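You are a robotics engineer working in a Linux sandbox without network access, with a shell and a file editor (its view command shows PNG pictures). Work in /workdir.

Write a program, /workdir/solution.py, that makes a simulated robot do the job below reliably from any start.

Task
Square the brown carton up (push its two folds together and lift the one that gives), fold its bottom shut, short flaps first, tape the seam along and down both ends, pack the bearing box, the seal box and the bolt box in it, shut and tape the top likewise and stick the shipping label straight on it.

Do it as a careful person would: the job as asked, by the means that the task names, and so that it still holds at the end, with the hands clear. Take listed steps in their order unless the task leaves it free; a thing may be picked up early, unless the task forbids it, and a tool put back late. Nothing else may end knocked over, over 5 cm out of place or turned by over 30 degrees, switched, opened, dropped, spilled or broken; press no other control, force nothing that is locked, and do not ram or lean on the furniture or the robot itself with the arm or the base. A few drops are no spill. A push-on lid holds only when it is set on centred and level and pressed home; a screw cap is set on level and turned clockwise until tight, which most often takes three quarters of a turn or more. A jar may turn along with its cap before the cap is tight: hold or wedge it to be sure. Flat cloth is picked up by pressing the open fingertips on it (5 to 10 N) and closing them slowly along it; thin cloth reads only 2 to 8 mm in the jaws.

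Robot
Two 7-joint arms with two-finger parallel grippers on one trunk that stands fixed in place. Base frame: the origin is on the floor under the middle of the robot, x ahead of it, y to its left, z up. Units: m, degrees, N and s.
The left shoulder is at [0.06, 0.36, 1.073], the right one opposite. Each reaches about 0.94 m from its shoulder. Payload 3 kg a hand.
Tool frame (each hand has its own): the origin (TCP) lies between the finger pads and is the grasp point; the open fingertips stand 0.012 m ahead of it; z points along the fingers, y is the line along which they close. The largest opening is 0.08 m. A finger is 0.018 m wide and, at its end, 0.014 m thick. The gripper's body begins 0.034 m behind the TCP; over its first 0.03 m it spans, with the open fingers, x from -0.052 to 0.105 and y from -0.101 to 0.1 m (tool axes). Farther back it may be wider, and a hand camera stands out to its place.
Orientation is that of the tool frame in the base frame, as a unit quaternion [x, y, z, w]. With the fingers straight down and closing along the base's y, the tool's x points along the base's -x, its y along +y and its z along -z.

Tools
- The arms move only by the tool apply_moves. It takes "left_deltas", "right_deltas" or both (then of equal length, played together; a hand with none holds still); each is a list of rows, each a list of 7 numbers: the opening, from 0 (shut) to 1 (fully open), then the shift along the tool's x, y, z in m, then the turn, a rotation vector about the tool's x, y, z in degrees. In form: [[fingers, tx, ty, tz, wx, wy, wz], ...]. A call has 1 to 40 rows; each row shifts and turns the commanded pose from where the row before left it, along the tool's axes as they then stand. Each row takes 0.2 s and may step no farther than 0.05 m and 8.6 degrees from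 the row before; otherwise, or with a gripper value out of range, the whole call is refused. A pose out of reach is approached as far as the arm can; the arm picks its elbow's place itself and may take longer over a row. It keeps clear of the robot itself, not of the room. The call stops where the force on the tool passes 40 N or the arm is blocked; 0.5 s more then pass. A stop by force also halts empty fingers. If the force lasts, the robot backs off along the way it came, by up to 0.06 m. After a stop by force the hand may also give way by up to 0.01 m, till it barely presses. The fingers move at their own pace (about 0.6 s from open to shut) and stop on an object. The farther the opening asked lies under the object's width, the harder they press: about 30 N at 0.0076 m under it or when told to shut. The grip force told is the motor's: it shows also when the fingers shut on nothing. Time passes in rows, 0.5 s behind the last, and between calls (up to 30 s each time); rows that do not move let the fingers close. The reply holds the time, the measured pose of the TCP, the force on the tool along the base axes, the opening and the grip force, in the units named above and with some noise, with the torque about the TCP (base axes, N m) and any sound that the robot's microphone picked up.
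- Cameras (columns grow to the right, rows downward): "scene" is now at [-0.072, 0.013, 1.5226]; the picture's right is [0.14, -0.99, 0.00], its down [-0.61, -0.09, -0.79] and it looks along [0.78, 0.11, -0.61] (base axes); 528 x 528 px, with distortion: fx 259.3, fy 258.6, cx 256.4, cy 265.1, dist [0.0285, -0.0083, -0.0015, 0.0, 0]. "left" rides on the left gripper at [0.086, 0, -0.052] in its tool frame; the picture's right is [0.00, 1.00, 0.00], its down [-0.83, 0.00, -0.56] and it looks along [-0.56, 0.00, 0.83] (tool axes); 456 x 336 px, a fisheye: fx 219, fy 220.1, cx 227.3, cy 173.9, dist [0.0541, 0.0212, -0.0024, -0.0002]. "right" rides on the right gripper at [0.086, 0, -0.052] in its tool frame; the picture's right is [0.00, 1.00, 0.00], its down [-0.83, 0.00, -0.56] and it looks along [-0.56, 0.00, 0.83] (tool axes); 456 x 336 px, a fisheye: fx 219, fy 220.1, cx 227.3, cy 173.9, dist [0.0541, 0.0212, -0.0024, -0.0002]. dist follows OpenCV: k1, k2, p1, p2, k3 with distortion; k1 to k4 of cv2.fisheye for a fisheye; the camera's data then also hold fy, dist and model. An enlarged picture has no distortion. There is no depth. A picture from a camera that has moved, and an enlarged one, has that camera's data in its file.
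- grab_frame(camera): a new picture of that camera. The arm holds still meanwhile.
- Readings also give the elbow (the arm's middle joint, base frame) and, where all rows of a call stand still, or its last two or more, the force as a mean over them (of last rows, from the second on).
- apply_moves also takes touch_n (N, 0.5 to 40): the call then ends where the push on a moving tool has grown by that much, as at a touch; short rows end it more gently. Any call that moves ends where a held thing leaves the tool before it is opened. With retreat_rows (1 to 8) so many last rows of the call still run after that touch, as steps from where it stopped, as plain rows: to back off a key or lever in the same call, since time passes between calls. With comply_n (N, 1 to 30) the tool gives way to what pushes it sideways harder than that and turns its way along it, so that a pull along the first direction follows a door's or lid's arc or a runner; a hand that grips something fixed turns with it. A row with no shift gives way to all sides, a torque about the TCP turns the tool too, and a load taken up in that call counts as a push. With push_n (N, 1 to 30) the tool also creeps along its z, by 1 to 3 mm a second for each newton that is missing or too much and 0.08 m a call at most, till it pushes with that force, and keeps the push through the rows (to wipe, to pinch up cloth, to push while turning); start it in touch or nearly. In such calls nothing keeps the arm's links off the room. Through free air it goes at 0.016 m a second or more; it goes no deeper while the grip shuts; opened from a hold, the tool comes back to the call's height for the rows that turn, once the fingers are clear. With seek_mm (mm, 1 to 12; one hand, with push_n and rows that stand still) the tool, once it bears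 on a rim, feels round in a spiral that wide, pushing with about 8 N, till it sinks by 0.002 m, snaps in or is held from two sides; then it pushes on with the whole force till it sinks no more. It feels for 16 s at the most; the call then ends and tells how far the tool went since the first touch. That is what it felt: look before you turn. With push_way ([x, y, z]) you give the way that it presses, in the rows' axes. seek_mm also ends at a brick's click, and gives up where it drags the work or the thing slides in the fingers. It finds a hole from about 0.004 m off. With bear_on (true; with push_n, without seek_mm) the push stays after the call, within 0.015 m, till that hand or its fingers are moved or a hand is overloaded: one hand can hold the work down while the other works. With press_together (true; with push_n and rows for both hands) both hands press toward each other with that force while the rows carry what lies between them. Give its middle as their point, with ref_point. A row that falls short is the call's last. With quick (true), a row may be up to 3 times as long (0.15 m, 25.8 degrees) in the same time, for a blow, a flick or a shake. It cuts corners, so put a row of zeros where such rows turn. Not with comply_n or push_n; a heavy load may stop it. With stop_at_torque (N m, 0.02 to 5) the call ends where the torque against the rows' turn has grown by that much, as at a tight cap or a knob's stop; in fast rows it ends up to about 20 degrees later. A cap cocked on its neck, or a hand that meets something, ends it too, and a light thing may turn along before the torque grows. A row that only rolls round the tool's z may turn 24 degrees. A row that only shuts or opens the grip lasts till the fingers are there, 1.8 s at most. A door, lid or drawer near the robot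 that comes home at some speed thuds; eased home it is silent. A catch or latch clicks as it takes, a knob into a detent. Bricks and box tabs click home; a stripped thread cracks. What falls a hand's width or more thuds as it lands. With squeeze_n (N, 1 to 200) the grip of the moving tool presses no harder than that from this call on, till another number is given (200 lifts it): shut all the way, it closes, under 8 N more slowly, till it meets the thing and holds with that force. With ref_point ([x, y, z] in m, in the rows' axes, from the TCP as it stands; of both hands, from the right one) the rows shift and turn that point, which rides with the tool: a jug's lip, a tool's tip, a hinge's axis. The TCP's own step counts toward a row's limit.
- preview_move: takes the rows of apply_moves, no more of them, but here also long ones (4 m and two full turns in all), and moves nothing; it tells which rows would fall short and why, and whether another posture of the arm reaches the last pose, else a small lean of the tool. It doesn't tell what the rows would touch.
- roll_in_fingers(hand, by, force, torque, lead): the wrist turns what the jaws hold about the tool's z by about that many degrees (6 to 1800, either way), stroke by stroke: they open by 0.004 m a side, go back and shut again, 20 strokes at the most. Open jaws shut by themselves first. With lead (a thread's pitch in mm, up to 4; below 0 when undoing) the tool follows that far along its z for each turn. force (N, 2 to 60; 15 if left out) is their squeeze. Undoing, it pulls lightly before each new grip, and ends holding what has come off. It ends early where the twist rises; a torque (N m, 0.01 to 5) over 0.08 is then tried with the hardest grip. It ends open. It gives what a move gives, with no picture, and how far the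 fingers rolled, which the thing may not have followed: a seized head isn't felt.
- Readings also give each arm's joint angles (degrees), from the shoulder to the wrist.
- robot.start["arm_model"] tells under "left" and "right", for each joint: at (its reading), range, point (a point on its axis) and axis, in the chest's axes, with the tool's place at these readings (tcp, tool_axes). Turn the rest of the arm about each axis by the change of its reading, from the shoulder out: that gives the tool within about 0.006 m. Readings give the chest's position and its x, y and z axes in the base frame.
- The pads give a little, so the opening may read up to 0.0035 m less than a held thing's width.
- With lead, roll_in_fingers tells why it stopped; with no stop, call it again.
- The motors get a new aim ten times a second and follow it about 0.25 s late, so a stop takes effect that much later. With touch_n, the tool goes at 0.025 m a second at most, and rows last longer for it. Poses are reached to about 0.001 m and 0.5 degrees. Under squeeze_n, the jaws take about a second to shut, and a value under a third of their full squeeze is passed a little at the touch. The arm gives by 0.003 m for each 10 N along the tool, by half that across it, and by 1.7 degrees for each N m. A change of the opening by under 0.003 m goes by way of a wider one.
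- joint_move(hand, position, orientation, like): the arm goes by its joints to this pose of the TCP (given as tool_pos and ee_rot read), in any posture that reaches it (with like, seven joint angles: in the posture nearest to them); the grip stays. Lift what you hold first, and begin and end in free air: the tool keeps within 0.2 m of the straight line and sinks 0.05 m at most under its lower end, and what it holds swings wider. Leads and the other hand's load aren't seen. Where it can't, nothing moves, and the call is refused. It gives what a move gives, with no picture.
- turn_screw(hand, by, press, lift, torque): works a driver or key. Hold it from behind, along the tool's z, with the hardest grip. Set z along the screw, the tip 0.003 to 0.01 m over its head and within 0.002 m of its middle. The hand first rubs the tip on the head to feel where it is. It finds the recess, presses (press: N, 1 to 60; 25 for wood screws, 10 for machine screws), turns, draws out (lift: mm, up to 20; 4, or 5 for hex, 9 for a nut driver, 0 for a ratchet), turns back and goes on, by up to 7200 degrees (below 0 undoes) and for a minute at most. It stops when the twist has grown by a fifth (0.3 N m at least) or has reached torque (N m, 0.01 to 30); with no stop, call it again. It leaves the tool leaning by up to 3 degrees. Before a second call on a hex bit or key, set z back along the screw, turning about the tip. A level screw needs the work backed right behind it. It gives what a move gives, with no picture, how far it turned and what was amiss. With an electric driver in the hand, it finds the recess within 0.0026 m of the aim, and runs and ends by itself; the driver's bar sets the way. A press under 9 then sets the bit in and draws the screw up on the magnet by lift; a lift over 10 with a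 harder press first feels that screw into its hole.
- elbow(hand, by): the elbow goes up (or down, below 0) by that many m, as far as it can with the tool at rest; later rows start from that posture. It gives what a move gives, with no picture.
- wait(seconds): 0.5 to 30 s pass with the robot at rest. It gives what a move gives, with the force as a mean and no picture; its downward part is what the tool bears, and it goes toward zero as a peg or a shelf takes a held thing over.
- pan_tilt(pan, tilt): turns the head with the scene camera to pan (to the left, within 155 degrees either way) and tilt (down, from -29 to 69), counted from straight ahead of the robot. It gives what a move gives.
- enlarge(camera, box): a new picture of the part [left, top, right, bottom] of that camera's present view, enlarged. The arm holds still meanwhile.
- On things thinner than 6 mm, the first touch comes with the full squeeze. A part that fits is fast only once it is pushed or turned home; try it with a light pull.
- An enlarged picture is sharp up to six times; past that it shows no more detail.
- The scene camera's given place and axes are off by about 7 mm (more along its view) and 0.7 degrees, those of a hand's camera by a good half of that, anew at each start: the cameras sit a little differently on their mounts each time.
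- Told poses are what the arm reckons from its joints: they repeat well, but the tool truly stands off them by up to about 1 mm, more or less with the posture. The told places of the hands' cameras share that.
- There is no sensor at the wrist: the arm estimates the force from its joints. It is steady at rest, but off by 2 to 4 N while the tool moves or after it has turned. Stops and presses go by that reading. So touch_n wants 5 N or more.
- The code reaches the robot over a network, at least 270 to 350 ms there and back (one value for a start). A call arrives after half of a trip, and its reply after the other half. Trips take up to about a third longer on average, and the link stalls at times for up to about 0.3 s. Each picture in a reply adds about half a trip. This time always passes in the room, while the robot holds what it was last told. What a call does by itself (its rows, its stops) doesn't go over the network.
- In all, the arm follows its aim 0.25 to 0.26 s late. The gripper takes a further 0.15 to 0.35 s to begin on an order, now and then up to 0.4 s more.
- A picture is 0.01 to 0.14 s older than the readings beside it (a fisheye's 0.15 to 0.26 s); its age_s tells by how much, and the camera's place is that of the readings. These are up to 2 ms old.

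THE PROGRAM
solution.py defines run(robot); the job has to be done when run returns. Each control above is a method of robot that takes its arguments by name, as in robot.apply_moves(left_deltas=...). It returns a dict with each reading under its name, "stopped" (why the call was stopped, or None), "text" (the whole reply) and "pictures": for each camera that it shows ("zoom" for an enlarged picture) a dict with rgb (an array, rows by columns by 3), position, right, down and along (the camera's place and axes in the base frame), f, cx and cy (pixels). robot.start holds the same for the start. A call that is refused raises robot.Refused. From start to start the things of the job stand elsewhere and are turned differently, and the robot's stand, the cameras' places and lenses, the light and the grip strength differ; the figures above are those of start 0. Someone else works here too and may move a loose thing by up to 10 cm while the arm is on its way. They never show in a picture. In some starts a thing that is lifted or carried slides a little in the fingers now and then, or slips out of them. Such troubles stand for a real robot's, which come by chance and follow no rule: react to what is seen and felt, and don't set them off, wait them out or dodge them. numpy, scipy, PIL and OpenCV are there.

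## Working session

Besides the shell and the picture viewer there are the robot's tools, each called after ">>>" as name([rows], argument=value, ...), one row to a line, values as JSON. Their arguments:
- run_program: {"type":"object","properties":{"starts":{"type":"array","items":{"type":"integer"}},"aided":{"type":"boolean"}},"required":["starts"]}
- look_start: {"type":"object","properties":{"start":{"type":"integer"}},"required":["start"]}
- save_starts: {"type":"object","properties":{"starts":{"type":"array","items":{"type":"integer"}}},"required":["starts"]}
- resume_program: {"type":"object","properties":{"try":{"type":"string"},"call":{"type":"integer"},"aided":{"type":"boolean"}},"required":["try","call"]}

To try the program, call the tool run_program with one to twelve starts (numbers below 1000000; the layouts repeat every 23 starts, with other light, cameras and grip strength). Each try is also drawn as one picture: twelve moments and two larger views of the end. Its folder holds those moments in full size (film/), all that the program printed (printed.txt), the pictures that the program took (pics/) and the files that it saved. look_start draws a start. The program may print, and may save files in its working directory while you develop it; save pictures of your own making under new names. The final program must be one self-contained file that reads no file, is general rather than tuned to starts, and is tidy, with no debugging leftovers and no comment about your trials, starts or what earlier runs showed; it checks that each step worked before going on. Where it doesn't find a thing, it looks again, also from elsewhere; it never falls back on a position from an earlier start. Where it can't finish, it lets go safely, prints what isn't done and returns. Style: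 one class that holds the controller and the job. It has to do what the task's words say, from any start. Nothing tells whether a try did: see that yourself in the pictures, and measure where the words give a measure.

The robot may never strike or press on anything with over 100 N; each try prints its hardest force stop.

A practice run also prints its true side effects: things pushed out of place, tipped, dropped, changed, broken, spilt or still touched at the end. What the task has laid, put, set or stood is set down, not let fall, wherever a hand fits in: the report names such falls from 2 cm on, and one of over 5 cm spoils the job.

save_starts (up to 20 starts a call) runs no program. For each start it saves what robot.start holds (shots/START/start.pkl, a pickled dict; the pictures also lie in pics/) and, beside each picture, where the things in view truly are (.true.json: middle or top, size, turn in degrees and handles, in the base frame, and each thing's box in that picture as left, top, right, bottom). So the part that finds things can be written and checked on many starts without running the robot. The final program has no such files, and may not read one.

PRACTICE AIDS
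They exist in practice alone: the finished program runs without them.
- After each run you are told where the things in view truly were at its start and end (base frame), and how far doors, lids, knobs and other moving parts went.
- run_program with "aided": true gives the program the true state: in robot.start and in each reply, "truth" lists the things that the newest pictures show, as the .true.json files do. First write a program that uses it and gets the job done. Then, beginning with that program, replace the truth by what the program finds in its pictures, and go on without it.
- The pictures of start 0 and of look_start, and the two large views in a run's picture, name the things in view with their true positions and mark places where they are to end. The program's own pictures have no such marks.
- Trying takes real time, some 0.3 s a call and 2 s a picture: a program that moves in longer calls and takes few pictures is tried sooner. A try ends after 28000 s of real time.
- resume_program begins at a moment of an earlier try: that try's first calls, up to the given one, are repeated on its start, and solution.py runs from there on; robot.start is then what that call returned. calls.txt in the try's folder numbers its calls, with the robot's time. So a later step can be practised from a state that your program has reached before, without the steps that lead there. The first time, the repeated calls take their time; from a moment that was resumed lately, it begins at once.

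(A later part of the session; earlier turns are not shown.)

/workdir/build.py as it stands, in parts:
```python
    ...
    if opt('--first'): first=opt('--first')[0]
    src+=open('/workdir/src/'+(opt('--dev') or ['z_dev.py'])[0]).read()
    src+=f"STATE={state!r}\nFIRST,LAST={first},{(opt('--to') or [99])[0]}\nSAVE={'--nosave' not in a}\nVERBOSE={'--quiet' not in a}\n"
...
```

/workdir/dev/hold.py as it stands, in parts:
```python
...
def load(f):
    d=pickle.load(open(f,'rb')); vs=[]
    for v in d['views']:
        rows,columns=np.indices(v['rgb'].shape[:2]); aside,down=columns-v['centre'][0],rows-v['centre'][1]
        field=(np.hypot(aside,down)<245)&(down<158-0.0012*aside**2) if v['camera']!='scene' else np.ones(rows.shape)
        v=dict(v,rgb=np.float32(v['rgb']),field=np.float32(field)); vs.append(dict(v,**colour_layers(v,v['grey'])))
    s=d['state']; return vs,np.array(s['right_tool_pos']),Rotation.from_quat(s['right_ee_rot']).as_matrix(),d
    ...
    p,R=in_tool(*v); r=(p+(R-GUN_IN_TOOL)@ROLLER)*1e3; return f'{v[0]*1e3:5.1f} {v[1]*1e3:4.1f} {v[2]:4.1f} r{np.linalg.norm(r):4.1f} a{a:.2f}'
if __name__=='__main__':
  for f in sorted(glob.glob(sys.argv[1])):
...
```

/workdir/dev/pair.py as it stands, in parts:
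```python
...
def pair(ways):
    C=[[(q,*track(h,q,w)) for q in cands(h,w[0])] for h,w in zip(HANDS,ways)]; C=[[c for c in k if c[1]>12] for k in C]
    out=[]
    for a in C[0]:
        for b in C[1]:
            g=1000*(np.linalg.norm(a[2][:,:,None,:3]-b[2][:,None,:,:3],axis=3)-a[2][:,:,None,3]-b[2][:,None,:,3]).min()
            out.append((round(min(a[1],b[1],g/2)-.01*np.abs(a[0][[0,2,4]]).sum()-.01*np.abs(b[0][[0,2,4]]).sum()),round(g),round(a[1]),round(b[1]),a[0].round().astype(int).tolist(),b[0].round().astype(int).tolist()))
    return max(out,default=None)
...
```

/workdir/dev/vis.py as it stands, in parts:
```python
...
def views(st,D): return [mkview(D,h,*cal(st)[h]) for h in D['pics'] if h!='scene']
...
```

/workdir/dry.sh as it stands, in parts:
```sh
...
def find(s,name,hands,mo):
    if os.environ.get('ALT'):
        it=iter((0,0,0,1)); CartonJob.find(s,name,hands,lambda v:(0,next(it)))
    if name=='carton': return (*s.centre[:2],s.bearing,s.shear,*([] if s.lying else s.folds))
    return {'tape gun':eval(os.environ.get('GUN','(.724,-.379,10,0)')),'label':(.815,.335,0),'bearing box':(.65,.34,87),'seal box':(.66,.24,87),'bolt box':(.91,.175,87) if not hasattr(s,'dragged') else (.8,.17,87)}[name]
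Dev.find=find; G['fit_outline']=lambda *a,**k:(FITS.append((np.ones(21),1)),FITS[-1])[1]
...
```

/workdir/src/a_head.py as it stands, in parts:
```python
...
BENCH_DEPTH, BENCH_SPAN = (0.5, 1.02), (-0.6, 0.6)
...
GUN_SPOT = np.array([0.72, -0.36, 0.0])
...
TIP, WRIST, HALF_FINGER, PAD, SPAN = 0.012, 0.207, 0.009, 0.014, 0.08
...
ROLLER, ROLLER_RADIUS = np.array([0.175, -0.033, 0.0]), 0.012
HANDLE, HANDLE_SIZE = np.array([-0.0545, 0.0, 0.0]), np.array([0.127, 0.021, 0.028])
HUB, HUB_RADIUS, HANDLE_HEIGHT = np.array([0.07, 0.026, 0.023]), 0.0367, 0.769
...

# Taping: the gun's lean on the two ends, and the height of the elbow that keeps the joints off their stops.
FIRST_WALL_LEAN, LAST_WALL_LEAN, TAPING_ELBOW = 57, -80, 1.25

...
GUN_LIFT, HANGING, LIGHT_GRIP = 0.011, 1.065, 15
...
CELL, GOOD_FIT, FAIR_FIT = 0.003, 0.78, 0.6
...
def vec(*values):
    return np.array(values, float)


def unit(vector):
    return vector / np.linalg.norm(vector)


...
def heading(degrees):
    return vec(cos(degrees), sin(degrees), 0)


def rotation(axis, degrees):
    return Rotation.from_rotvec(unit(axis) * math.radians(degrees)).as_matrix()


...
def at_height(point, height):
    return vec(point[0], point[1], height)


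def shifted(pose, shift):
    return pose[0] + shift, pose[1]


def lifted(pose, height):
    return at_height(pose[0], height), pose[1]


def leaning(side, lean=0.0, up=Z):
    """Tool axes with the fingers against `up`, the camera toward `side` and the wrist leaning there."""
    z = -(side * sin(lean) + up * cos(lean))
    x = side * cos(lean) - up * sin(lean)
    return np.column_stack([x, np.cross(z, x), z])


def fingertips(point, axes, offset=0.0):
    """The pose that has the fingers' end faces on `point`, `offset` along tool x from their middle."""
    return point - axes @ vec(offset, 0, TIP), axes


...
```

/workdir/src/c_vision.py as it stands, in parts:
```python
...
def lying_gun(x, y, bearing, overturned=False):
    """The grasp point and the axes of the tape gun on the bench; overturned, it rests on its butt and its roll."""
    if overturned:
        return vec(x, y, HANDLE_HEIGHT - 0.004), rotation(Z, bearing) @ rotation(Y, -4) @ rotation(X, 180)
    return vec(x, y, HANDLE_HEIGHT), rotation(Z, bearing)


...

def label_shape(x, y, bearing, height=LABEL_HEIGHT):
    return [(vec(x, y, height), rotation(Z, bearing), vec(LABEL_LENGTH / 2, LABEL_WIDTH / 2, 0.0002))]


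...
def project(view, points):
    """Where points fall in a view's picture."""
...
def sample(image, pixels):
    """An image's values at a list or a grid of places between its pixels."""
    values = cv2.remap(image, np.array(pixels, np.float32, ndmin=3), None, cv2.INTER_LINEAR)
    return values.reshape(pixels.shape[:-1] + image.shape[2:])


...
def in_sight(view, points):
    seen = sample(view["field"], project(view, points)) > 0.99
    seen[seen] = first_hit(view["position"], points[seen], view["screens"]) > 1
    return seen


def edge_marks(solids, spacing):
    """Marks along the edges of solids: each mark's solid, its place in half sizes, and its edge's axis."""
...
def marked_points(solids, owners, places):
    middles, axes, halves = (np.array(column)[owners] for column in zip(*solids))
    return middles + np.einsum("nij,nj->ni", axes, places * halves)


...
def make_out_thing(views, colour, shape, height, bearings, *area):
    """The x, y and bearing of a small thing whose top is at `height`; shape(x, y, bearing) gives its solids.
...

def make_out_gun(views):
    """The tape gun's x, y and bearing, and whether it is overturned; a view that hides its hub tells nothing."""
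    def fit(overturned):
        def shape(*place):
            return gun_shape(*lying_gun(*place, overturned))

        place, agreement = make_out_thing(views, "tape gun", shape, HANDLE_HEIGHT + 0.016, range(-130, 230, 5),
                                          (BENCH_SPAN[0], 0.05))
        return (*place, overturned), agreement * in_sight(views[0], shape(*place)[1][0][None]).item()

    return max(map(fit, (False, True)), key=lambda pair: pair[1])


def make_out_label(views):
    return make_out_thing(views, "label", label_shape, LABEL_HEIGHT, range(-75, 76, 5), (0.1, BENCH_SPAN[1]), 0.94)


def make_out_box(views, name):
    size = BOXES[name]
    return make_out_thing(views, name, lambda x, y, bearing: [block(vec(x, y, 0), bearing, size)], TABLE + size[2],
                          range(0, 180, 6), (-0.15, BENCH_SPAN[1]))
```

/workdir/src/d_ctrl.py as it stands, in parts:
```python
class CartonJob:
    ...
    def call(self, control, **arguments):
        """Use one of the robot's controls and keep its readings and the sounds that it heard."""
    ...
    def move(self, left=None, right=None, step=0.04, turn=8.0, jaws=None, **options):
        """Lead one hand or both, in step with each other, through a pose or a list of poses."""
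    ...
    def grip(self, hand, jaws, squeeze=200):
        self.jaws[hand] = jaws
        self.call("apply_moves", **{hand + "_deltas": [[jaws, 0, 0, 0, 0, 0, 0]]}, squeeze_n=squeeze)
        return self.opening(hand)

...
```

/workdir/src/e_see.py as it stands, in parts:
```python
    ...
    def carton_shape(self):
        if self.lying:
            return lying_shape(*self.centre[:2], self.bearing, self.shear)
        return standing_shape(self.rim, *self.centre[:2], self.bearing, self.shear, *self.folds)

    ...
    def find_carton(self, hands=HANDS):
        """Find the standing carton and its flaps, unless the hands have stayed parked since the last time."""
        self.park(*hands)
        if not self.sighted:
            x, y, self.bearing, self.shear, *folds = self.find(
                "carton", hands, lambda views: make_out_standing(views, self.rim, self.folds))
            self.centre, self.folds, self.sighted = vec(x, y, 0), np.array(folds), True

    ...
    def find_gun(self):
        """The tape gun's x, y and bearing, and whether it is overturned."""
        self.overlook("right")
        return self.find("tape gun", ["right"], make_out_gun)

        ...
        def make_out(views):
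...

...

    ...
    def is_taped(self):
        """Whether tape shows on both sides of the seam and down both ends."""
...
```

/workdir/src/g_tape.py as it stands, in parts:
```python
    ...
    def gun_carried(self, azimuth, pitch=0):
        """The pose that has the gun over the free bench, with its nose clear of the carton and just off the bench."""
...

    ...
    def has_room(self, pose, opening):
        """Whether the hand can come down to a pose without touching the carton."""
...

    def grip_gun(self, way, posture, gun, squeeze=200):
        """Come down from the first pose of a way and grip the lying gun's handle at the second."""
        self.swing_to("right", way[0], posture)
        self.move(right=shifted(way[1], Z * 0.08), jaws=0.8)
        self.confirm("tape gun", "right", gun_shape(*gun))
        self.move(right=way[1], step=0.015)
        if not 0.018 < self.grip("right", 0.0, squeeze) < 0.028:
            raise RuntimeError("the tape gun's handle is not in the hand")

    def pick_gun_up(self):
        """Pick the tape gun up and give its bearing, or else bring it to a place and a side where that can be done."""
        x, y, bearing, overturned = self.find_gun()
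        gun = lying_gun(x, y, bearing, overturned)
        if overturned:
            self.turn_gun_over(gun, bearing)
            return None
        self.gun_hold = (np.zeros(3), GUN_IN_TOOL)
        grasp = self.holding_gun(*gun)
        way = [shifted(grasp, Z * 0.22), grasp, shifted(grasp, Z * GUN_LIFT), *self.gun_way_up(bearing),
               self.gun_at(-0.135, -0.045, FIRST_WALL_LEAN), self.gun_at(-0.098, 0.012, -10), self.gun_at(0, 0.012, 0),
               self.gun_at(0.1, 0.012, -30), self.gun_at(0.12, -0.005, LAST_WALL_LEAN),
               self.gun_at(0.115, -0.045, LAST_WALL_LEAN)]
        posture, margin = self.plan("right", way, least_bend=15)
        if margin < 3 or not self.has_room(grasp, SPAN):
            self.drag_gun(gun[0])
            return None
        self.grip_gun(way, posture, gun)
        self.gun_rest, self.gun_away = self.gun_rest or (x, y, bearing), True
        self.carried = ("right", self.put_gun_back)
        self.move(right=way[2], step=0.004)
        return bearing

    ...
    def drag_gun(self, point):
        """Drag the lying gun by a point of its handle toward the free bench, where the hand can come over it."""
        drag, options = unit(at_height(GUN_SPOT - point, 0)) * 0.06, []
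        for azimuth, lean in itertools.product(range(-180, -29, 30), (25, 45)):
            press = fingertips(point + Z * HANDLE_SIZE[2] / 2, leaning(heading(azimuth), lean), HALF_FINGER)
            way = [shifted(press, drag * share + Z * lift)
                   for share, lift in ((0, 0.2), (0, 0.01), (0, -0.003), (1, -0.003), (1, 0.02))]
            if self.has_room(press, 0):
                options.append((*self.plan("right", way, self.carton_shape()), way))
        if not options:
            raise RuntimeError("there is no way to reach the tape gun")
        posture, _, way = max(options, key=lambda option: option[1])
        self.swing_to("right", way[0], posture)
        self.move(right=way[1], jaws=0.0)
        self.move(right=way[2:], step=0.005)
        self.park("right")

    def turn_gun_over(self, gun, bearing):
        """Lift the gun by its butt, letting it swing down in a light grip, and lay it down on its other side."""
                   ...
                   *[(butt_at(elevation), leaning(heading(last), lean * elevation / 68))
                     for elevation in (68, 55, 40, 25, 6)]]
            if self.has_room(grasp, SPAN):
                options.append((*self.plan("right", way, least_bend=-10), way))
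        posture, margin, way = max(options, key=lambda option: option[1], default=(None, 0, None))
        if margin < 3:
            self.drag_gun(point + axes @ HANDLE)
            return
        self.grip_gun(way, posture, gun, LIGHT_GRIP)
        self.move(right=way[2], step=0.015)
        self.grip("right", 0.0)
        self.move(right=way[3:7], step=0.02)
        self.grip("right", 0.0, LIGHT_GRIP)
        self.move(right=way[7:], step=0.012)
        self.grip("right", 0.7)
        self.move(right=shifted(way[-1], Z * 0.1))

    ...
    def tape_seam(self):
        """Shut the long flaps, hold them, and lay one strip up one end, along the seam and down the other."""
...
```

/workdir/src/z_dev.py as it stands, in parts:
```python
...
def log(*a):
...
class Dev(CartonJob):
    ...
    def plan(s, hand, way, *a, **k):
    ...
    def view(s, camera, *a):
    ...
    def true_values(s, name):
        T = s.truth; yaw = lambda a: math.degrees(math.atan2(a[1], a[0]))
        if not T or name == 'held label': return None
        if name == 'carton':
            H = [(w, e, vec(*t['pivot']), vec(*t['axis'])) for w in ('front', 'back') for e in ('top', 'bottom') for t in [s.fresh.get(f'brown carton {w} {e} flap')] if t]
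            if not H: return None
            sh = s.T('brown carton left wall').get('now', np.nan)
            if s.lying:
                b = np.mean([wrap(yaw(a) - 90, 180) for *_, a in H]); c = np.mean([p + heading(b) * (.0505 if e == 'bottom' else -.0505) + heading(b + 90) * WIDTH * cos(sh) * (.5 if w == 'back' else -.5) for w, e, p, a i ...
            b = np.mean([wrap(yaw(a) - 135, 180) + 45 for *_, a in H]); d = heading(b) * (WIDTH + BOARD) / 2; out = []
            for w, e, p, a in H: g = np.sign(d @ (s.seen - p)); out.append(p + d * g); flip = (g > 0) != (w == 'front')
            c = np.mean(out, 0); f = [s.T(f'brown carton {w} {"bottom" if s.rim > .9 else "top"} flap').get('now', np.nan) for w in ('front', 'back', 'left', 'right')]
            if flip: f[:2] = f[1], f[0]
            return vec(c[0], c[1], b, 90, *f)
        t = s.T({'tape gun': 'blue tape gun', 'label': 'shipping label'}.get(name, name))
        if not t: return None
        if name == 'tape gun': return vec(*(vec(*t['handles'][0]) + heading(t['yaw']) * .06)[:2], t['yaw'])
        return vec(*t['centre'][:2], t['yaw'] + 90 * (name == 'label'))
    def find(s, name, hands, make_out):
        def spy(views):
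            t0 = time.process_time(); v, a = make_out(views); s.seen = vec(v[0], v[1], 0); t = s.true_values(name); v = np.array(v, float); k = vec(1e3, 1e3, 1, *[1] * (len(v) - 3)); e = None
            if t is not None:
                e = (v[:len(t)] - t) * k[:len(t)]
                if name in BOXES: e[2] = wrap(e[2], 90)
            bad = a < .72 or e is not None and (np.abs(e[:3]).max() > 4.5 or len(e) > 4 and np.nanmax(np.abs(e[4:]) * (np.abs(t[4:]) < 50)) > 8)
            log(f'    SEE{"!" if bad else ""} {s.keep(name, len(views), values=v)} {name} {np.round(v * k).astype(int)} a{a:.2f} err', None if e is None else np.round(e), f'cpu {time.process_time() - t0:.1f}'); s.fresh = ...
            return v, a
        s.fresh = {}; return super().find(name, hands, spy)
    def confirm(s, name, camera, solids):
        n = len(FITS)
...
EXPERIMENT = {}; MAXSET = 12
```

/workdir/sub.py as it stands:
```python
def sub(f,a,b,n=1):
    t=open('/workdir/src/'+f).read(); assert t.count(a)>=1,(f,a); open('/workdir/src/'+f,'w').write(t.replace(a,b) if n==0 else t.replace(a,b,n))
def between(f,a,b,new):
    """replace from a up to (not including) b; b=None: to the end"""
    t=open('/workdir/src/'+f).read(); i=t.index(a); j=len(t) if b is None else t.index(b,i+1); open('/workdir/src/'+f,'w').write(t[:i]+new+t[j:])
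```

View /tmp/m.png

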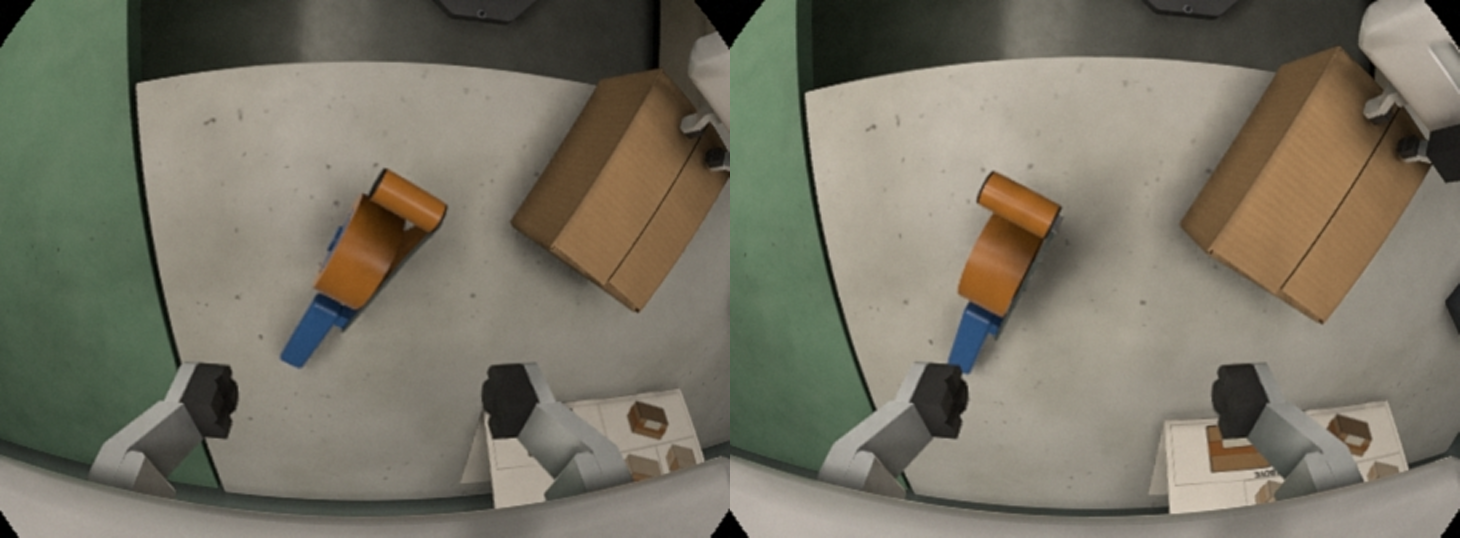

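```bash
cd /workdir && grep -n "overturned\|drag_gun\|HANDLE_HEIGHT" src/*.py dry.sh | cut -c1-150; cat runs/072_start119/printed.txt runs/070_start101/printed.txt | cut -c1-150; ls runs/*/see_*_tapegun.pkl | wc -l
```

```text
src/a_head.py:60:HUB, HUB_RADIUS, HANDLE_HEIGHT = np.array([0.07, 0.026, 0.023]), 0.0367, 0.769
src/c_vision.py:36:def lying_gun(x, y, bearing, overturned=False):
src/c_vision.py:37:    """The grasp point and the axes of the tape gun on the bench; overturned, it rests on its butt and its roll."""
src/c_vision.py:38:    if overturned:
src/c_vision.py:39:        return vec(x, y, HANDLE_HEIGHT - 0.004), rotation(Z, bearing) @ rotation(Y, -4) @ rotation(X, 180)
src/c_vision.py:40:    return vec(x, y, HANDLE_HEIGHT), rotation(Z, bearing)
src/c_vision.py:46:    On the overturned gun a plate covers the handle's end and all but a sliver of the hub.
src/c_vision.py:342:    """The tape gun's x, y and bearing, and whether it is overturned; a view that hides its hub tells nothing."""
src/c_vision.py:343:    def fit(overturned):
src/c_vision.py:345:            return gun_shape(*lying_gun(*place, overturned))
src/c_vision.py:347:        place, agreement = make_out_thing(views, "tape gun", shape, HANDLE_HEIGHT + 0.016, range(-130, 230, 5),
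src/c_vision.py:349:        return (*place, overturned), agreement * in_sight(views[0], shape(*place)[1][0][None]).item()
src/e_see.py:106:        """The tape gun's x, y and bearing, and whether it is overturned."""
src/g_tape.py:19:        point = GUN_SPOT - Y * 0.05 * max(0, sin(azimuth)) + Z * (HANDLE_HEIGHT + GUN_LIFT + ROLLER[0] * sin(pitch))
src/g_tape.py:43:        x, y, bearing, overturned = self.find_gun()
src/g_tape.py:44:        gun = lying_gun(x, y, bearing, overturned)
src/g_tape.py:45:        if overturned:
src/g_tape.py:56:            self.drag_gun(gun[0])
src/g_tape.py:88:    def drag_gun(self, point):
src/g_tape.py:125:            self.drag_gun(point + axes @ HANDLE)
Setback in shutting and taping the bottom: stopped in row 19 (right hand): the held thing left the tool; the commanded pose is now the measured one
Setback in packing the bearing box: stopped in row 2 (left hand): the held thing left the tool; the commanded pose is now the measured one
The carton is packed, taped and labelled.
Setback in taking the tape gun: the tape gun does not sit in the hand
Setback in packing the bolt box: stopped in row 8 (left hand): the held thing left the tool; the commanded pose is now the measured one
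Setback in packing the bolt box: stopped in row 10 (left hand): the held thing left the tool; the commanded pose is now the measured one
The carton is packed, taped and labelled.
186
```

```bash
cd /workdir && cat > /tmp/e.py <<'E'
from sub import *
sub('a_head.py', '''
# Taping: the gun's lean''', '''
# How the gun may lie: its roll about the handle, the rise of its nose and the height of its grasp point.
GUN_SIDES = {"flat": (0, 0, HANDLE_HEIGHT), "overturned": (180, 4, 0.765), "on edge": (-90, 21, 0.793)}

# Taping: the gun's lean''')
between('c_vision.py', 'def lying_gun(', 'def label_shape', '''def lying_gun(x, y, bearing, side="flat"):
    """The grasp point and the axes of the tape gun on the bench."""
    roll, rise, height = GUN_SIDES[side]
    return vec(x, y, height), rotation(Z, bearing) @ rotation(Y, -rise) @ rotation(X, roll)


def gun_shape(point, axes, side="flat"):
    """The blue parts of the tape gun: its handle, then its roll's hub as a star of bars.

    Unless it lies flat, the handle's front end is covered, and a sliver of the hub shows at the most.
    """
    if side == "flat":
        bar = HUB_RADIUS * vec(0.994, 0.198, 0.03)
        return [(point + axes @ HANDLE, axes, HANDLE_SIZE / 2),
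                *[(point + axes @ HUB, axes @ rotation(Z, angle), bar) for angle in np.arange(0, 180, 22.5)]]
    handle = (point + axes @ (HANDLE - X * 0.007), axes, HANDLE_SIZE / 2 - X * 0.007)
    sliver = (point + axes @ (HUB * (1, 1, -1) + Y * 0.024), axes, vec(0.024, 0.009, 0.001))
    return [handle, sliver] if side == "overturned" else [handle]


''')
between('c_vision.py', 'def make_out_gun(', 'def make_out_label', '''def make_out_gun(views):
    """The tape gun's x, y and bearing, and the side that it lies on; a view that hides its roll tells nothing."""
    def fit(side, bearings=range(-130, 230, 5)):
        def shape(*place):
            return gun_shape(*lying_gun(*place, side), side)

        place, agreement = make_out_thing(views, "tape gun", shape, HANDLE_HEIGHT + 0.016, bearings,
                                          (BENCH_SPAN[0], 0.05))
        point, axes = lying_gun(*place, side)
        roll = (point + axes @ (HUB * (1, 1, 0)))[None]
        if side == "on edge":
            agreement *= sample(views[0]["carton"], project(views[0], roll)).item()
        return (*place, side), agreement * in_sight(views[0], roll).item()

    fits = [fit("flat"), fit("overturned")]
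    if max(agreement for _, agreement in fits) <= FAIR_FIT:
        fits = [fit("on edge", range(first, first + 180, 5)) for first in (-130, 50)]
    return max(fits, key=lambda pair: pair[1])


''')
sub('e_see.py', "and whether it is overturned.", "and the side that it lies on.")
sub('g_tape.py', '''        x, y, bearing, overturned = self.find_gun()
        gun = lying_gun(x, y, bearing, overturned)
        if overturned:
            self.turn_gun_over(gun, bearing)
            return None
''', '''        x, y, bearing, side = self.find_gun()
        gun = lying_gun(x, y, bearing, side)
        if side == "on edge":
            self.tip_gun_over(*gun)
            return None
        if side == "overturned":
            self.turn_gun_over(gun, bearing)
            return None
''')
between('g_tape.py', '    def drag_gun(', '        if not options:', '''    def drag_gun(self, point):
        """Drag the lying gun by a point of its handle toward the free bench, where the hand can come over it."""
        self.stroke_gun(point + Z * HANDLE_SIZE[2] / 2, unit(at_height(GUN_SPOT - point, 0)) * 0.06)

    def tip_gun_over(self, point, axes):
        """Push the nose of the gun that stands on its edge, so that it comes to lie flat."""
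        self.stroke_gun(point + axes @ (ROLLER + Z * 0.06) - Z * 0.01, -axes[:, 2] * 0.1)

    def stroke_gun(self, start, stroke):
        """Bring the shut fingertips down on a point and draw them along a level stroke."""
        options = []
        for azimuth, lean in itertools.product(range(-180, -29, 30), (25, 45)):
            press = fingertips(start, leaning(heading(azimuth), lean), HALF_FINGER)
            way = [shifted(press, stroke * share + Z * lift)
                   for share, lift in ((0, 0.2), (0, 0.01), (0, -0.003), (1, -0.003), (1, 0.02))]
            if self.has_room(press, 0):
                options.append((*self.plan("right", way, self.carton_shape()), way))
''')
sub('g_tape.py', 'def grip_gun(self, way, posture, gun, squeeze=200):', 'def grip_gun(self, way, posture, shape, squeeze=200):')
sub('g_tape.py', 'self.confirm("tape gun", "right", gun_shape(*gun))', 'self.confirm("tape gun", "right", shape)')
sub('g_tape.py', 'self.grip_gun(way, posture, gun)', 'self.grip_gun(way, posture, gun_shape(*gun))')
sub('g_tape.py', 'self.grip_gun(way, posture, gun, LIGHT_GRIP)', 'self.grip_gun(way, posture, gun_shape(*gun, "overturned"), LIGHT_GRIP)')
sub('z_dev.py', "v, a = make_out(views); s.seen", "v0, a = make_out(views); v = [list(GUN_SIDES).index(x) if isinstance(x, str) else x for x in v0]; s.seen")
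sub('z_dev.py', "            return v, a\n        s.fresh", "            return v0, a\n        s.fresh")
E
PYTHONPATH=. python3 /tmp/e.py; sed -i "s/(.724,-.379,10,0)/(.724,-.379,10,\"flat\")/" dry.sh
cat > /tmp/h4.py <<'P'
exec(open('/workdir/dev/hold.py').read().split("if __name__")[0])
import collections
C=collections.Counter()
for f in sorted(glob.glob(sys.argv[1])):
    try: vs,p,R,d=load(f)
    except Exception as e: C['unreadable']+=1; continue
    if len(d.get('values',()))<3: continue
    (x,y,b,side),a=make_out_gun(vs); t=d['truth'].get('blue tape gun'); C[side,a>.6]+=1
    if side!='flat' or a<.75 or len(sys.argv)>2: print(f[5:].replace('see_','').replace('_tapegun.pkl',''),round(x,3),round(y,3),round(b),side,round(a,2),t and (t['tilt'],t['yaw'],(vec(*t['handles'][0])+heading(t['yaw'])*.056)[:2]*1e3))
print(C)
P
python3 /tmp/h4.py 'runs/076_start70/see_0[67]*_tapegun.pkl' | head -8
```

```text
076_start70/066 0.877 -0.449 -35 on edge 0.0 (90, 151.0, array([ 802. , -399.9]))
076_start70/067 0.798 -0.399 151 on edge 0.88 (90, 151.0, array([ 802. , -399.9]))
076_start70/068 0.791 -0.398 151 on edge 0.6 (90, 151.0, array([ 802. , -399.9]))
076_start70/069 0.878 -0.461 -48 on edge 0.0 (90, 151.0, array([ 802. , -399.9]))
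076_start70/070 0.792 -0.395 152 on edge 0.75 (90, 151.0, array([ 802. , -399.9]))
076_start70/071 0.877 -0.449 -36 on edge 0.0 (90, 151.0, array([ 802. , -399.9]))
076_start70/072 0.89 -0.453 -40 overturned 0.61 (90, 151.0, array([ 802. , -399.9]))
076_start70/073 0.795 -0.381 142 on edge 0.3 (90, 151.0, array([ 802. , -399.9]))
```

```bash
cd /workdir && cat > /tmp/h5.py <<'P'
exec(open('/workdir/dev/hold.py').read().split("if __name__")[0])
ims=[]
for k in (66,67,68,69,70,72):
    (v,),p,R,d=load(f'runs/076_start70/see_0{k}_tapegun.pkl'); g=lying_gun(.802,-.4,151,'on edge'); S=gun_shape(*g); c=project(v,g[0]).astype(int); K=4
    im=cv2.resize(np.uint8(np.clip(v['rgb']*1.3,0,255))[c[1]-55:c[1]+55,c[0]-55:c[0]+55],None,fx=K,fy=K,interpolation=cv2.INTER_CUBIC).copy()
    m=edge_marks(S[:1],.004); P=project(v,marked_points(S[:1],m[0],m[1])); H=project(v,np.array([g[0]+g[1]@(HUB+heading(a)*HUB_RADIUS) for a in range(0,360,15)]))
    for q in [*P,*H]: cv2.circle(im,tuple(((q-c+55+.5)*K).astype(int).tolist()),1,(255,0,0),-1)
    ims.append(im)
cv2.imwrite('/tmp/m.png',np.vstack([np.hstack(ims[:3]),np.hstack(ims[3:])])[...,::-1])
P
python3 /tmp/h5.py
```

```text
(no output)
```

View /tmp/m.png

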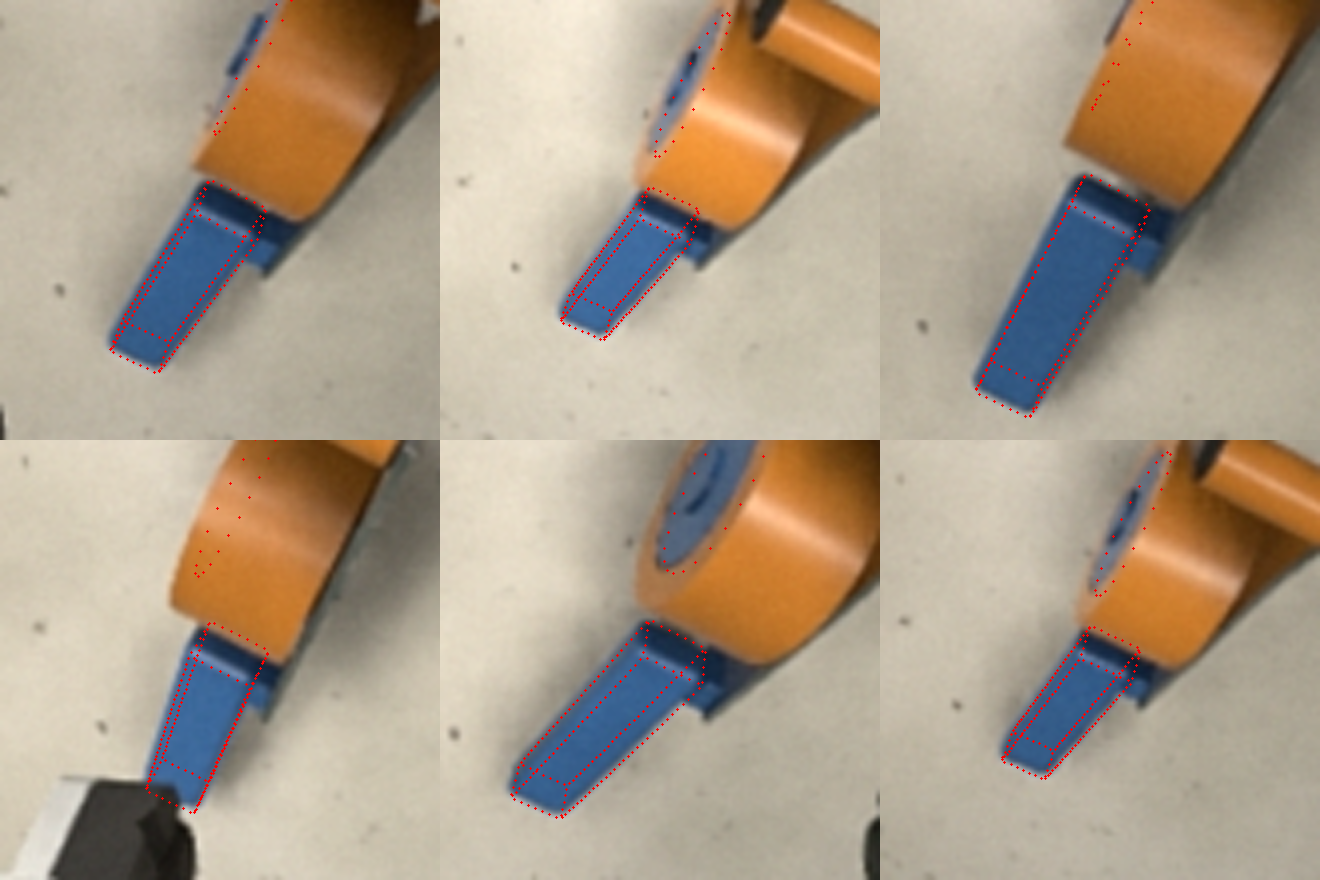

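```bash
cd /workdir && cat > /tmp/e.py <<'E'
from sub import *
between('c_vision.py', 'def gun_shape(', 'def label_shape', '''def gun_shape(point, axes, side="flat"):
    """The blue parts of the tape gun: its handle, then its roll's hub as a star of bars.

    On the overturned gun a plate covers the handle's end and all but a sliver of the hub.
    """
    if side == "overturned":
        return [(point + axes @ (HANDLE - X * 0.007), axes, HANDLE_SIZE / 2 - X * 0.007),
                (point + axes @ (HUB * (1, 1, -1) + Y * 0.024), axes, vec(0.024, 0.009, 0.001))]
    bar = HUB_RADIUS * vec(0.994, 0.198, 0.03)
    hub = [(point + axes @ HUB, axes @ rotation(Z, angle), bar) for angle in np.arange(0, 180, 22.5)]
    return [(point + axes @ HANDLE, axes, HANDLE_SIZE / 2), *(hub if side == "flat" else [])]


''')
sub('c_vision.py', '''    if max(agreement for _, agreement in fits) <= FAIR_FIT:
        fits = [fit("on edge", range(first, first + 180, 5)) for first in (-130, 50)]
''', '''    if max(agreement for _, agreement in fits) < GOOD_FIT:
        fits += [fit("on edge", [bearing]) for bearing in range(-130, 230, 12)]
''')
E
PYTHONPATH=. python3 /tmp/e.py; time python3 /tmp/h4.py 'runs/076_start70/see_0[67][0-9]_tapegun.pkl' | head -8;  python3 /tmp/h4.py 'runs/0[4-6]*/see_*_tapegun.pkl' | cut -c1-110
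```

```text
076_start70/066 0.801 -0.402 152 on edge 0.87 (90, 151.0, array([ 802. , -399.9]))
076_start70/067 0.804 -0.403 151 on edge 0.8 (90, 151.0, array([ 802. , -399.9]))
076_start70/068 0.8 -0.402 152 on edge 0.68 (90, 151.0, array([ 802. , -399.9]))
076_start70/069 0.804 -0.405 153 on edge 0.76 (90, 151.0, array([ 802. , -399.9]))
076_start70/070 0.8 -0.4 151 on edge 0.89 (90, 151.0, array([ 802. , -399.9]))
076_start70/071 0.801 -0.402 152 on edge 0.87 (90, 151.0, array([ 802. , -399.9]))
076_start70/072 0.804 -0.403 151 on edge 0.81 (90, 151.0, array([ 802. , -399.9]))
076_start70/073 0.802 -0.399 151 on edge 0.68 (90, 151.0, array([ 802. , -399.9]))
063_start5/019 0.796 -0.164 41 overturned 0.93 (0, 5.0, array([ 747.8, -380.1]))
063_start5/020 0.784 -0.173 41 flat 0.72 (0, 5.0, array([ 747.8, -380.1]))
063_start5/021 0.795 -0.163 42 overturned 0.83 (176, 41.0, array([ 786.3, -170.3]))
063_start5/022 0.783 -0.175 41 flat 0.71 (176, 41.0, array([ 786.3, -170.3]))
063_start5/023 0.795 -0.163 42 overturned 0.96 (176, 41.0, array([ 786.3, -170.3]))
063_start5/024 0.783 -0.174 41 flat 0.71 (176, 41.0, array([ 786.3, -170.3]))
063_start5/025 0.795 -0.163 42 overturned 0.93 (176, 41.0, array([ 786.3, -170.3]))
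063_start5/026 0.782 -0.175 41 flat 0.64 (176, 41.0, array([ 786.3, -170.3]))
063_start5/027 0.795 -0.163 42 overturned 0.96 (176, 41.0, array([ 786.3, -170.3]))
063_start5/028 0.783 -0.174 41 flat 0.71 (176, 41.0, array([ 786.3, -170.3]))
064_start5/070 0.971 -0.183 -76 overturned 0.61 (176, -74.0, array([ 962.4, -178.8]))
064_start5/071 0.96 -0.178 -70 overturned 0.6 (176, -74.0, array([ 962.4, -178.8]))
064_start5/072 0.929 -0.172 -98 on edge 0.89 (176, -74.0, array([ 962.4, -178.8]))
064_start5/073 0.9 -0.198 50 flat 0.29 (176, -74.0, array([ 962.4, -178.8]))
064_start5/074 0.969 -0.183 -75 overturned 0.67 (176, -74.0, array([ 962.4, -178.8]))
064_start5/075 0.967 -0.181 -73 overturned 0.52 (176, -74.0, array([ 962.4, -178.8]))
064_start5/076 0.928 -0.172 -98 on edge 0.9 (176, -74.0, array([ 962.4, -178.8]))
064_start5/077 0.907 -0.199 56 flat 0.34 (176, -74.0, array([ 962.4, -178.8]))
064_start5/078 0.967 -0.181 -74 overturned 0.63 (176, -74.0, array([ 962.4, -178.8]))
064_start5/079 0.966 -0.181 -72 overturned 0.52 (176, -74.0, array([ 962.4, -178.8]))
064_start5/080 0.928 -0.172 -98 on edge 0.86 (176, -74.0, array([ 962.4, -178.8]))
064_start5/081 0.9 -0.198 50 flat 0.29 (176, -74.0, array([ 962.4, -178.8]))
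064_start5/082 0.966 -0.181 -73 overturned 0.55 (176, -74.0, array([ 962.4, -178.8]))
064_start5/083 0.954 -0.18 -64 overturned 0.55 (176, -74.0, array([ 962.4, -178.8]))
064_start5/084 0.964 -0.18 -72 overturned 0.79 (176, -74.0, array([ 962.4, -178.8]))
064_start5/085 0.907 -0.2 55 flat 0.34 (176, -74.0, array([ 962.4, -178.8]))
065_start1/002 0.662 -0.36 0 overturned 0.85 (176, 0.0, array([ 658., -359.]))
065_start2/002 0.665 -0.36 0 overturned 0.78 (176, 0.0, array([ 661., -359.]))
065_start3/002 0.664 -0.358 0 overturned 0.88 (176, 0.0, array([ 658., -359.]))
066_start0/004 0.663 -0.358 0 overturned 0.88 (176, 0.0, array([ 659., -359.]))
066_start0/005 0.721 -0.359 0 overturned 0.83 (176, 0.0, array([ 718., -359.]))
066_start4/004 0.665 -0.357 1 overturned 0.9 (176, 0.0, array([ 659., -358.]))
066_start4/005 0.722 -0.358 1 overturned 0.9 (176, 0.0, array([ 718., -359.]))
Counter({('flat', np.True_): 120, ('overturned', np.True_): 16, ('overturned', np.False_): 5, ('flat', np.Fals
real	0m36.390s
user	0m36.389s
sys	0m0.136s
```

```bash
cd /workdir && cat > /tmp/e.py <<'E'
from sub import *
sub('c_vision.py', '''        roll = (point + axes @ (HUB * (1, 1, 0)))[None]
        if side == "on edge":
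            agreement *= sample(views[0]["carton"], project(views[0], roll)).item()
        return (*place, side), agreement * in_sight(views[0], roll).item()
''', '''        taped = point + np.array([HUB * (1, 1, 0), ROLLER]) @ axes.T
        if side == "on edge":
            agreement *= sample(views[0]["carton"], project(views[0], taped)).min()
        return (*place, side), agreement * in_sight(views[0], taped)[0]
''')
sub('c_vision.py', '''    """The tape gun's x, y and bearing, and the side that it lies on; a view that hides its roll tells nothing."""
''', '''    """The tape gun's x, y and bearing, and the side that it lies on.

    A view that hides its roll tells nothing.  On edge, the tape's warm colour must show on the roll and the roller.
    """
''')
E
PYTHONPATH=. python3 /tmp/e.py; python3 /tmp/h4.py 'runs/076_start70/see_0[67][06-9]_tapegun.pkl' | head -5 | cut -c1-60;  python3 /tmp/h4.py 'runs/064*/see_07*_tapegun.pkl' | cut -c1-60
cat > exp/x11.py <<'E'
def drop_test(job):
    tg = job.take_gun; n = [0]
    def drop(pose):
        job.move(right=pose); job.grip('right', 0.45); job.call('wait', seconds=2)
        job.view('scene', at_height(GUN_SPOT, 0.8)); g = job.truth.get('blue tape gun'); log('DROPPED', g['centre'], g['yaw'], g['tilt'])
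        raise RuntimeError('dropped')
    def take():
        tg()
        if job.carried and n[0] < len(DROPS):
            n[0] += 1; drop(DROPS[n[0] - 1](job))
    job.take_gun = take
    job.find_carton(); job.tape_seam(); del job.take_gun
    log('TAPED', job.is_taped(), job.truth.get('blue tape gun'), job.gun_rest)
ATTEMPTS = 20
DROPS = [lambda j: j.aim['right'], lambda j: j.gun_carried(j.bearing - 180, 90), lambda j: lifted(j.gun_carried(j.bearing - 180, 90), 1.06), lambda j: j.gun_carried(j.bearing - 165, 55)]
EXPERIMENT[13] = EXPERIMENT[3] = drop_test
E
./build.py --from 068_start70 13 --to 13 --exp exp/x11.py --quiet
```

```text
076_start70/066 0.801 -0.402 152 on edge 0.87 (90, 151.0, ar
076_start70/067 0.804 -0.403 151 on edge 0.8 (90, 151.0, arr
076_start70/068 0.8 -0.402 152 on edge 0.68 (90, 151.0, arra
076_start70/069 0.804 -0.405 153 on edge 0.76 (90, 151.0, ar
076_start70/070 0.8 -0.4 151 on edge 0.89 (90, 151.0, array(
064_start5/070 0.971 -0.183 -76 overturned 0.61 (176, -74.0,
064_start5/071 0.96 -0.178 -70 overturned 0.6 (176, -74.0, a
064_start5/072 0.929 -0.172 -98 on edge 0.89 (176, -74.0, ar
064_start5/073 0.9 -0.198 50 flat 0.29 (176, -74.0, array([ 
064_start5/074 0.969 -0.183 -75 overturned 0.67 (176, -74.0,
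064_start5/075 0.967 -0.181 -73 overturned 0.52 (176, -74.0,
064_start5/076 0.928 -0.172 -98 on edge 0.9 (176, -74.0, arr
064_start5/077 0.907 -0.199 56 flat 0.34 (176, -74.0, array(
064_start5/078 0.967 -0.181 -74 overturned 0.63 (176, -74.0,
064_start5/079 0.966 -0.181 -72 overturned 0.52 (176, -74.0,
Counter({('overturned', np.True_): 3, ('overturned', np.Fals
resume 068_start70 call ['380', '832.9', 's', 'apply_moves']
```

>>> resume_program(try="068_start70", call=380, aided=true)

```text
start 70: the program ran to its end; ended at 1565 s after 302 calls; force stops 1, the hardest at 40 N; side effects: pk carton back top is still touched; pk carton front top is still touched; picture: runs/077_start70/film.png
truly, at the start (base frame, m): brown carton middle [0.667, 0.077, 0.742], turned -89.0 degrees; bearing box middle [0.609, 0.339, 0.752], turned -65.0 degrees; brown carton inside top [0.622, 0.076, 0.818], turned -89.0 degrees; seal box middle [0.66, 0.25, 0.75], turned -120.0 degrees; bolt box middle [0.894, 0.223, 0.757], turned -91.0 degrees; shipping label middle [0.788, 0.394, 0.815], turned -128.0 degrees; brown carton back bottom flap middle [0.581, -0.075, 0.751], turned to 0.0 degrees (shut 90.0, open 0.0); brown carton back wall middle [0.67, -0.073, 0.751], turned to 178.0 degrees (shut 90.0, open 0.0); brown carton front bottom flap middle [0.578, 0.075, 0.742], turned to 0.0 degrees (shut 90.0, open 0.0); brown carton left bottom flap middle [0.582, 0.105, 0.748], turned to 0.0 degrees (shut 90.0, open 0.0); brown carton left wall middle [0.666, 0.107, 0.748], turned to 2.0 degrees (shut 90.0, open 0.0); brown carton back top flap middle [0.758, -0.072, 0.751], turned to 0.0 degrees (shut 90.0, open 0.0); label feeder middle [0.808,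 0.378, 0.777], turned -128.0 degrees; brown carton front top flap middle [0.756, 0.078, 0.742], turned to 0.0 degrees (shut 90.0, open 0.0); brown carton left top flap middle [0.751, 0.108, 0.748], turned to 0.0 degrees (shut 90.0, open 0.0)
truly, at the end (base frame, m): brown carton middle [0.587, -0.131, 0.792], turned 133.0 degrees; bolt box middle [0.647, -0.071, 0.804], turned 43.0 degrees; shipping label middle [0.788, 0.394, 0.815], turned -128.0 degrees; brown carton right top flap middle [0.595, -0.025, 0.839], turned to 89.6 degrees (shut 90.0, open 0.0); brown carton right wall middle [0.568, 0.002, 0.792], turned to 87.5 degrees (shut 90.0, open 0.0); brown carton back top flap middle [0.667, -0.048, 0.845], turned to 87.5 degrees (shut 90.0, open 0.0); brown carton front top flap middle [0.615, -0.105, 0.845], turned to 87.6 degrees (shut 90.0, open 0.0); brown carton back wall middle [0.695, -0.022, 0.792], turned to 92.5 degrees (shut 90.0, open 0.0); brown carton left top flap middle [0.686, -0.128, 0.839], turned to 89.6 degrees (shut 90.0, open 0.0); brown carton back bottom flap middle [0.667, -0.048, 0.742], turned to 90.0 degrees (shut 90.0, open 0.0); brown carton left bottom flap middle [0.686, -0.128, 0.745], turned to 89.7 degrees (shut 90.0, open 0.0); brown carton left wall middle [0.713, -0.155, 0.792], turned to 87.5 degrees (shut 90.0, open 0.0); blue tape gun middle [0.901, -0.526, 0.789], turned 87.0 degrees
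truly, parts that move: brown carton back bottom flap turns from 90 (shut) to 0 (open) degrees: 0 at the start, 0 to 90 on the way, 90 at the end; brown carton back wall turns from 90 (shut) to 0 (open) degrees: 178 at the start, 92.5 to 178 on the way, 92.5 at the end; brown carton front bottom flap turns from 90 (shut) to 0 (open) degrees: 0 at the start, 0 to 90 on the way, 90 at the end; brown carton left bottom flap turns from 90 (shut) to 0 (open) degrees: 0 at the start, 0 to 89.7 on the way, 89.7 at the end; brown carton left wall turns from 90 (shut) to 0 (open) degrees: 2 at the start, 2 to 87.5 on the way, 87.5 at the end; brown carton back top flap turns from 90 (shut) to 0 (open) degrees: 0 at the start, -16.7 to 90.2 on the way, 87.5 at the end; brown carton front top flap turns from 90 (shut) to 0 (open) degrees: 0 at the start, -15 to 90.4 on the way, 87.6 at the end; brown carton left top flap turns from 90 (shut) to 0 (open) degrees: 0 at the start, 0 to 93.9 on the way, 89.6 at the end
Setback in taking the tape gun: dropped
Setback in taking the tape gun: dropped
Setback in taking the tape gun: dropped
Setback in taking the tape gun: the tape gun is not to be seen
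Setback in taking the tape gun: the tape gun is not to be seen
Setback in taking the tape gun: the tape gun is not to be seen
Setback in taking the tape gun: the tape gun is not to be seen
Setback in taking the tape gun: the tape gun is not to be seen
Setback in taking the tape gun: the tape gun is not to be seen
Setback in taking the tape gun: the tape gun is not to be seen
Setback in taking the tape gun: the tape gun is not to be seen
Setback in taking the tape gun: the tape gun is not to be seen
Setback in taking the tape gun: the tape gun is not to be seen
```

```bash
cd /workdir && grep -E "DROPPED|SEE.*tape gun|SETBACK|stroke_gun|FAILED|TAPED|plan" runs/077_start70/log.txt | cut -c1-130 | head -60
```

```text
    SEE 62 tape gun [ 785 -360   36    0] a0.98 err [-1. -1.  0.] cpu 0.5
    plan right [-14  43  23  69 -20  78 -27] margin 18 cpu 0.5
DROPPED [0.819, -0.304, 0.789] 154.0 90
SETBACK RuntimeError('dropped') {'left': [20, 31, 14, 116, -30, 15, 28], 'right': [-48, 32, 51, 112, 100, 59, 35]}
    SEE 66 tape gun [ 833 -289  140    2] a0.91 err [ 2. -2. -1.] cpu 3.5
    plan right [-66  26  85 117 -47  44  42] margin 25 cpu 0.2
    plan right [-73  47  96 125 -96  46  72] margin 25 cpu 0.2
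    plan right [ 83  16 -77 117  38  41 -45] margin 25 cpu 0.1
    plan right [  8   1   6 127  56  14 -67] margin 20 cpu 0.2
    plan right [ 20   7 -13 112  29  49 -69] margin 25 cpu 0.2
    plan right [ 22   5 -18 119  59  45 -94] margin 25 cpu 0.1
    plan right [  0  13   5 101  26  66 -95] margin 25 cpu 0.2
    plan right [  -3   14    3  103   48   71 -110] margin 25 cpu 0.2
    plan right [  -7   21   14   88   18   82 -118] margin 25 cpu 0.2
    plan right [ -16   29   20   80   30   94 -120] margin 25 cpu 0.1
    plan right [  -9   29   22   75    6   96 -139] margin 25 cpu 0.2
    plan right [  10   50  -19   43   39  128 -144] margin -381 cpu 0.2
  stroke_gun:1437      jm right [-66  23  83 117 -44  43  40]
  stroke_gun:1438      t973 | r [ 682 -238  901] e[ 0.4  0.3 -0.1] F[0 0 2] o0 
  stroke_gun:1439      t980 | r [ 747 -162  912] e[ 0.2 -0.3  0.5] F[-1 -2  0] o0 
    SEE 67 tape gun [ 915 -225  109    0] a0.96 err [-2. -2.  0.] cpu 0.4
    plan right None margin -inf cpu 0.0
    plan right [ 22  61 -27  47  23  52   2] margin 12 cpu 0.1
    plan right [-14  54  33  70 -65  26  48] margin 17 cpu 0.1
    plan right [  2  60  13  44  -2  53 -23] margin 3 cpu 0.1
    plan right [  8  49   1  70  39  23 -53] margin 25 cpu 0.1
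    plan right None margin -inf cpu 0.0
    plan right [-18  65  44  53   0  47 -64] margin 9 cpu 0.1
    plan right None margin -inf cpu 0.0
    plan right None margin -inf cpu 0.1
    plan right None margin -inf cpu 0.1
    plan right None margin -inf cpu 0.1
    plan right None margin -inf cpu 0.1
    plan right None margin -inf cpu 0.1
  stroke_gun:1437      jm right [  9  49   0  70  40  24 -53]
  stroke_gun:1438      t997 | r [ 914 -226  808] e[ 0.2 -0.2 -0.2] F[-1 -2  1] o0 
  stroke_gun:1439      t1002 | r [ 864 -260  818] e[0.1 0.4 0.2] F[ 0 -1  1] o0 
    SEE 68 tape gun [ 866 -260   90    0] a0.94 err [-2. -2. -1.] cpu 0.4
    plan right None margin -inf cpu 0.1
    plan right [ 42  55 -52  74  49  47 -15] margin 25 cpu 0.1
    plan right [-32  51  50  86 -85  28  59] margin 25 cpu 0.1
    plan right [  7  42  -2  74  17  42 -34] margin 25 cpu 0.1
    plan right [ 10  38  -2  87  55  21 -68] margin 25 cpu 0.1
    plan right [ -5  49  15  62  12  56 -62] margin 25 cpu 0.1
    plan right [-17  46  27  76  30  42 -81] margin 25 cpu 0.1
    plan right None margin -inf cpu 0.0
    plan right None margin -inf cpu 0.0
    plan right None margin -inf cpu 0.0
    plan right None margin -inf cpu 0.0
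    plan right None margin -inf cpu 0.0
    plan right None margin -inf cpu 0.0
  stroke_gun:1437      jm right [ 40  53 -49  74  46  46 -14]
  stroke_gun:1438      t1018 | r [ 869 -260  808] e[-0.1  0.3  0.5] F[-1 -1  1] o0 
  stroke_gun:1439      t1022 | r [ 819 -294  818] e[-0.4  0.1  0.5] F[0 0 0] o0 
    SEE 69 tape gun [ 820 -294   74    0] a0.96 err [-2. -2.  0.] cpu 0.5
    plan right [ -7  52  26  55 -27  81 -59] margin 17 cpu 0.5
DROPPED [0.682, -0.34, 0.848] 152.0 91
SETBACK RuntimeError('dropped') {'left': [20, 31, 14, 116, -30, 14, 27], 'right': [-50, 44, 38, 110, 88, 69, 31]}
    SEE 73 tape gun [ 782 -395  153    2] a0.86 err [ 1. -4.  1.] cpu 2.7
    plan right [  4  -8  -7 134   0  29  -2] margin 25 cpu 0.1
```

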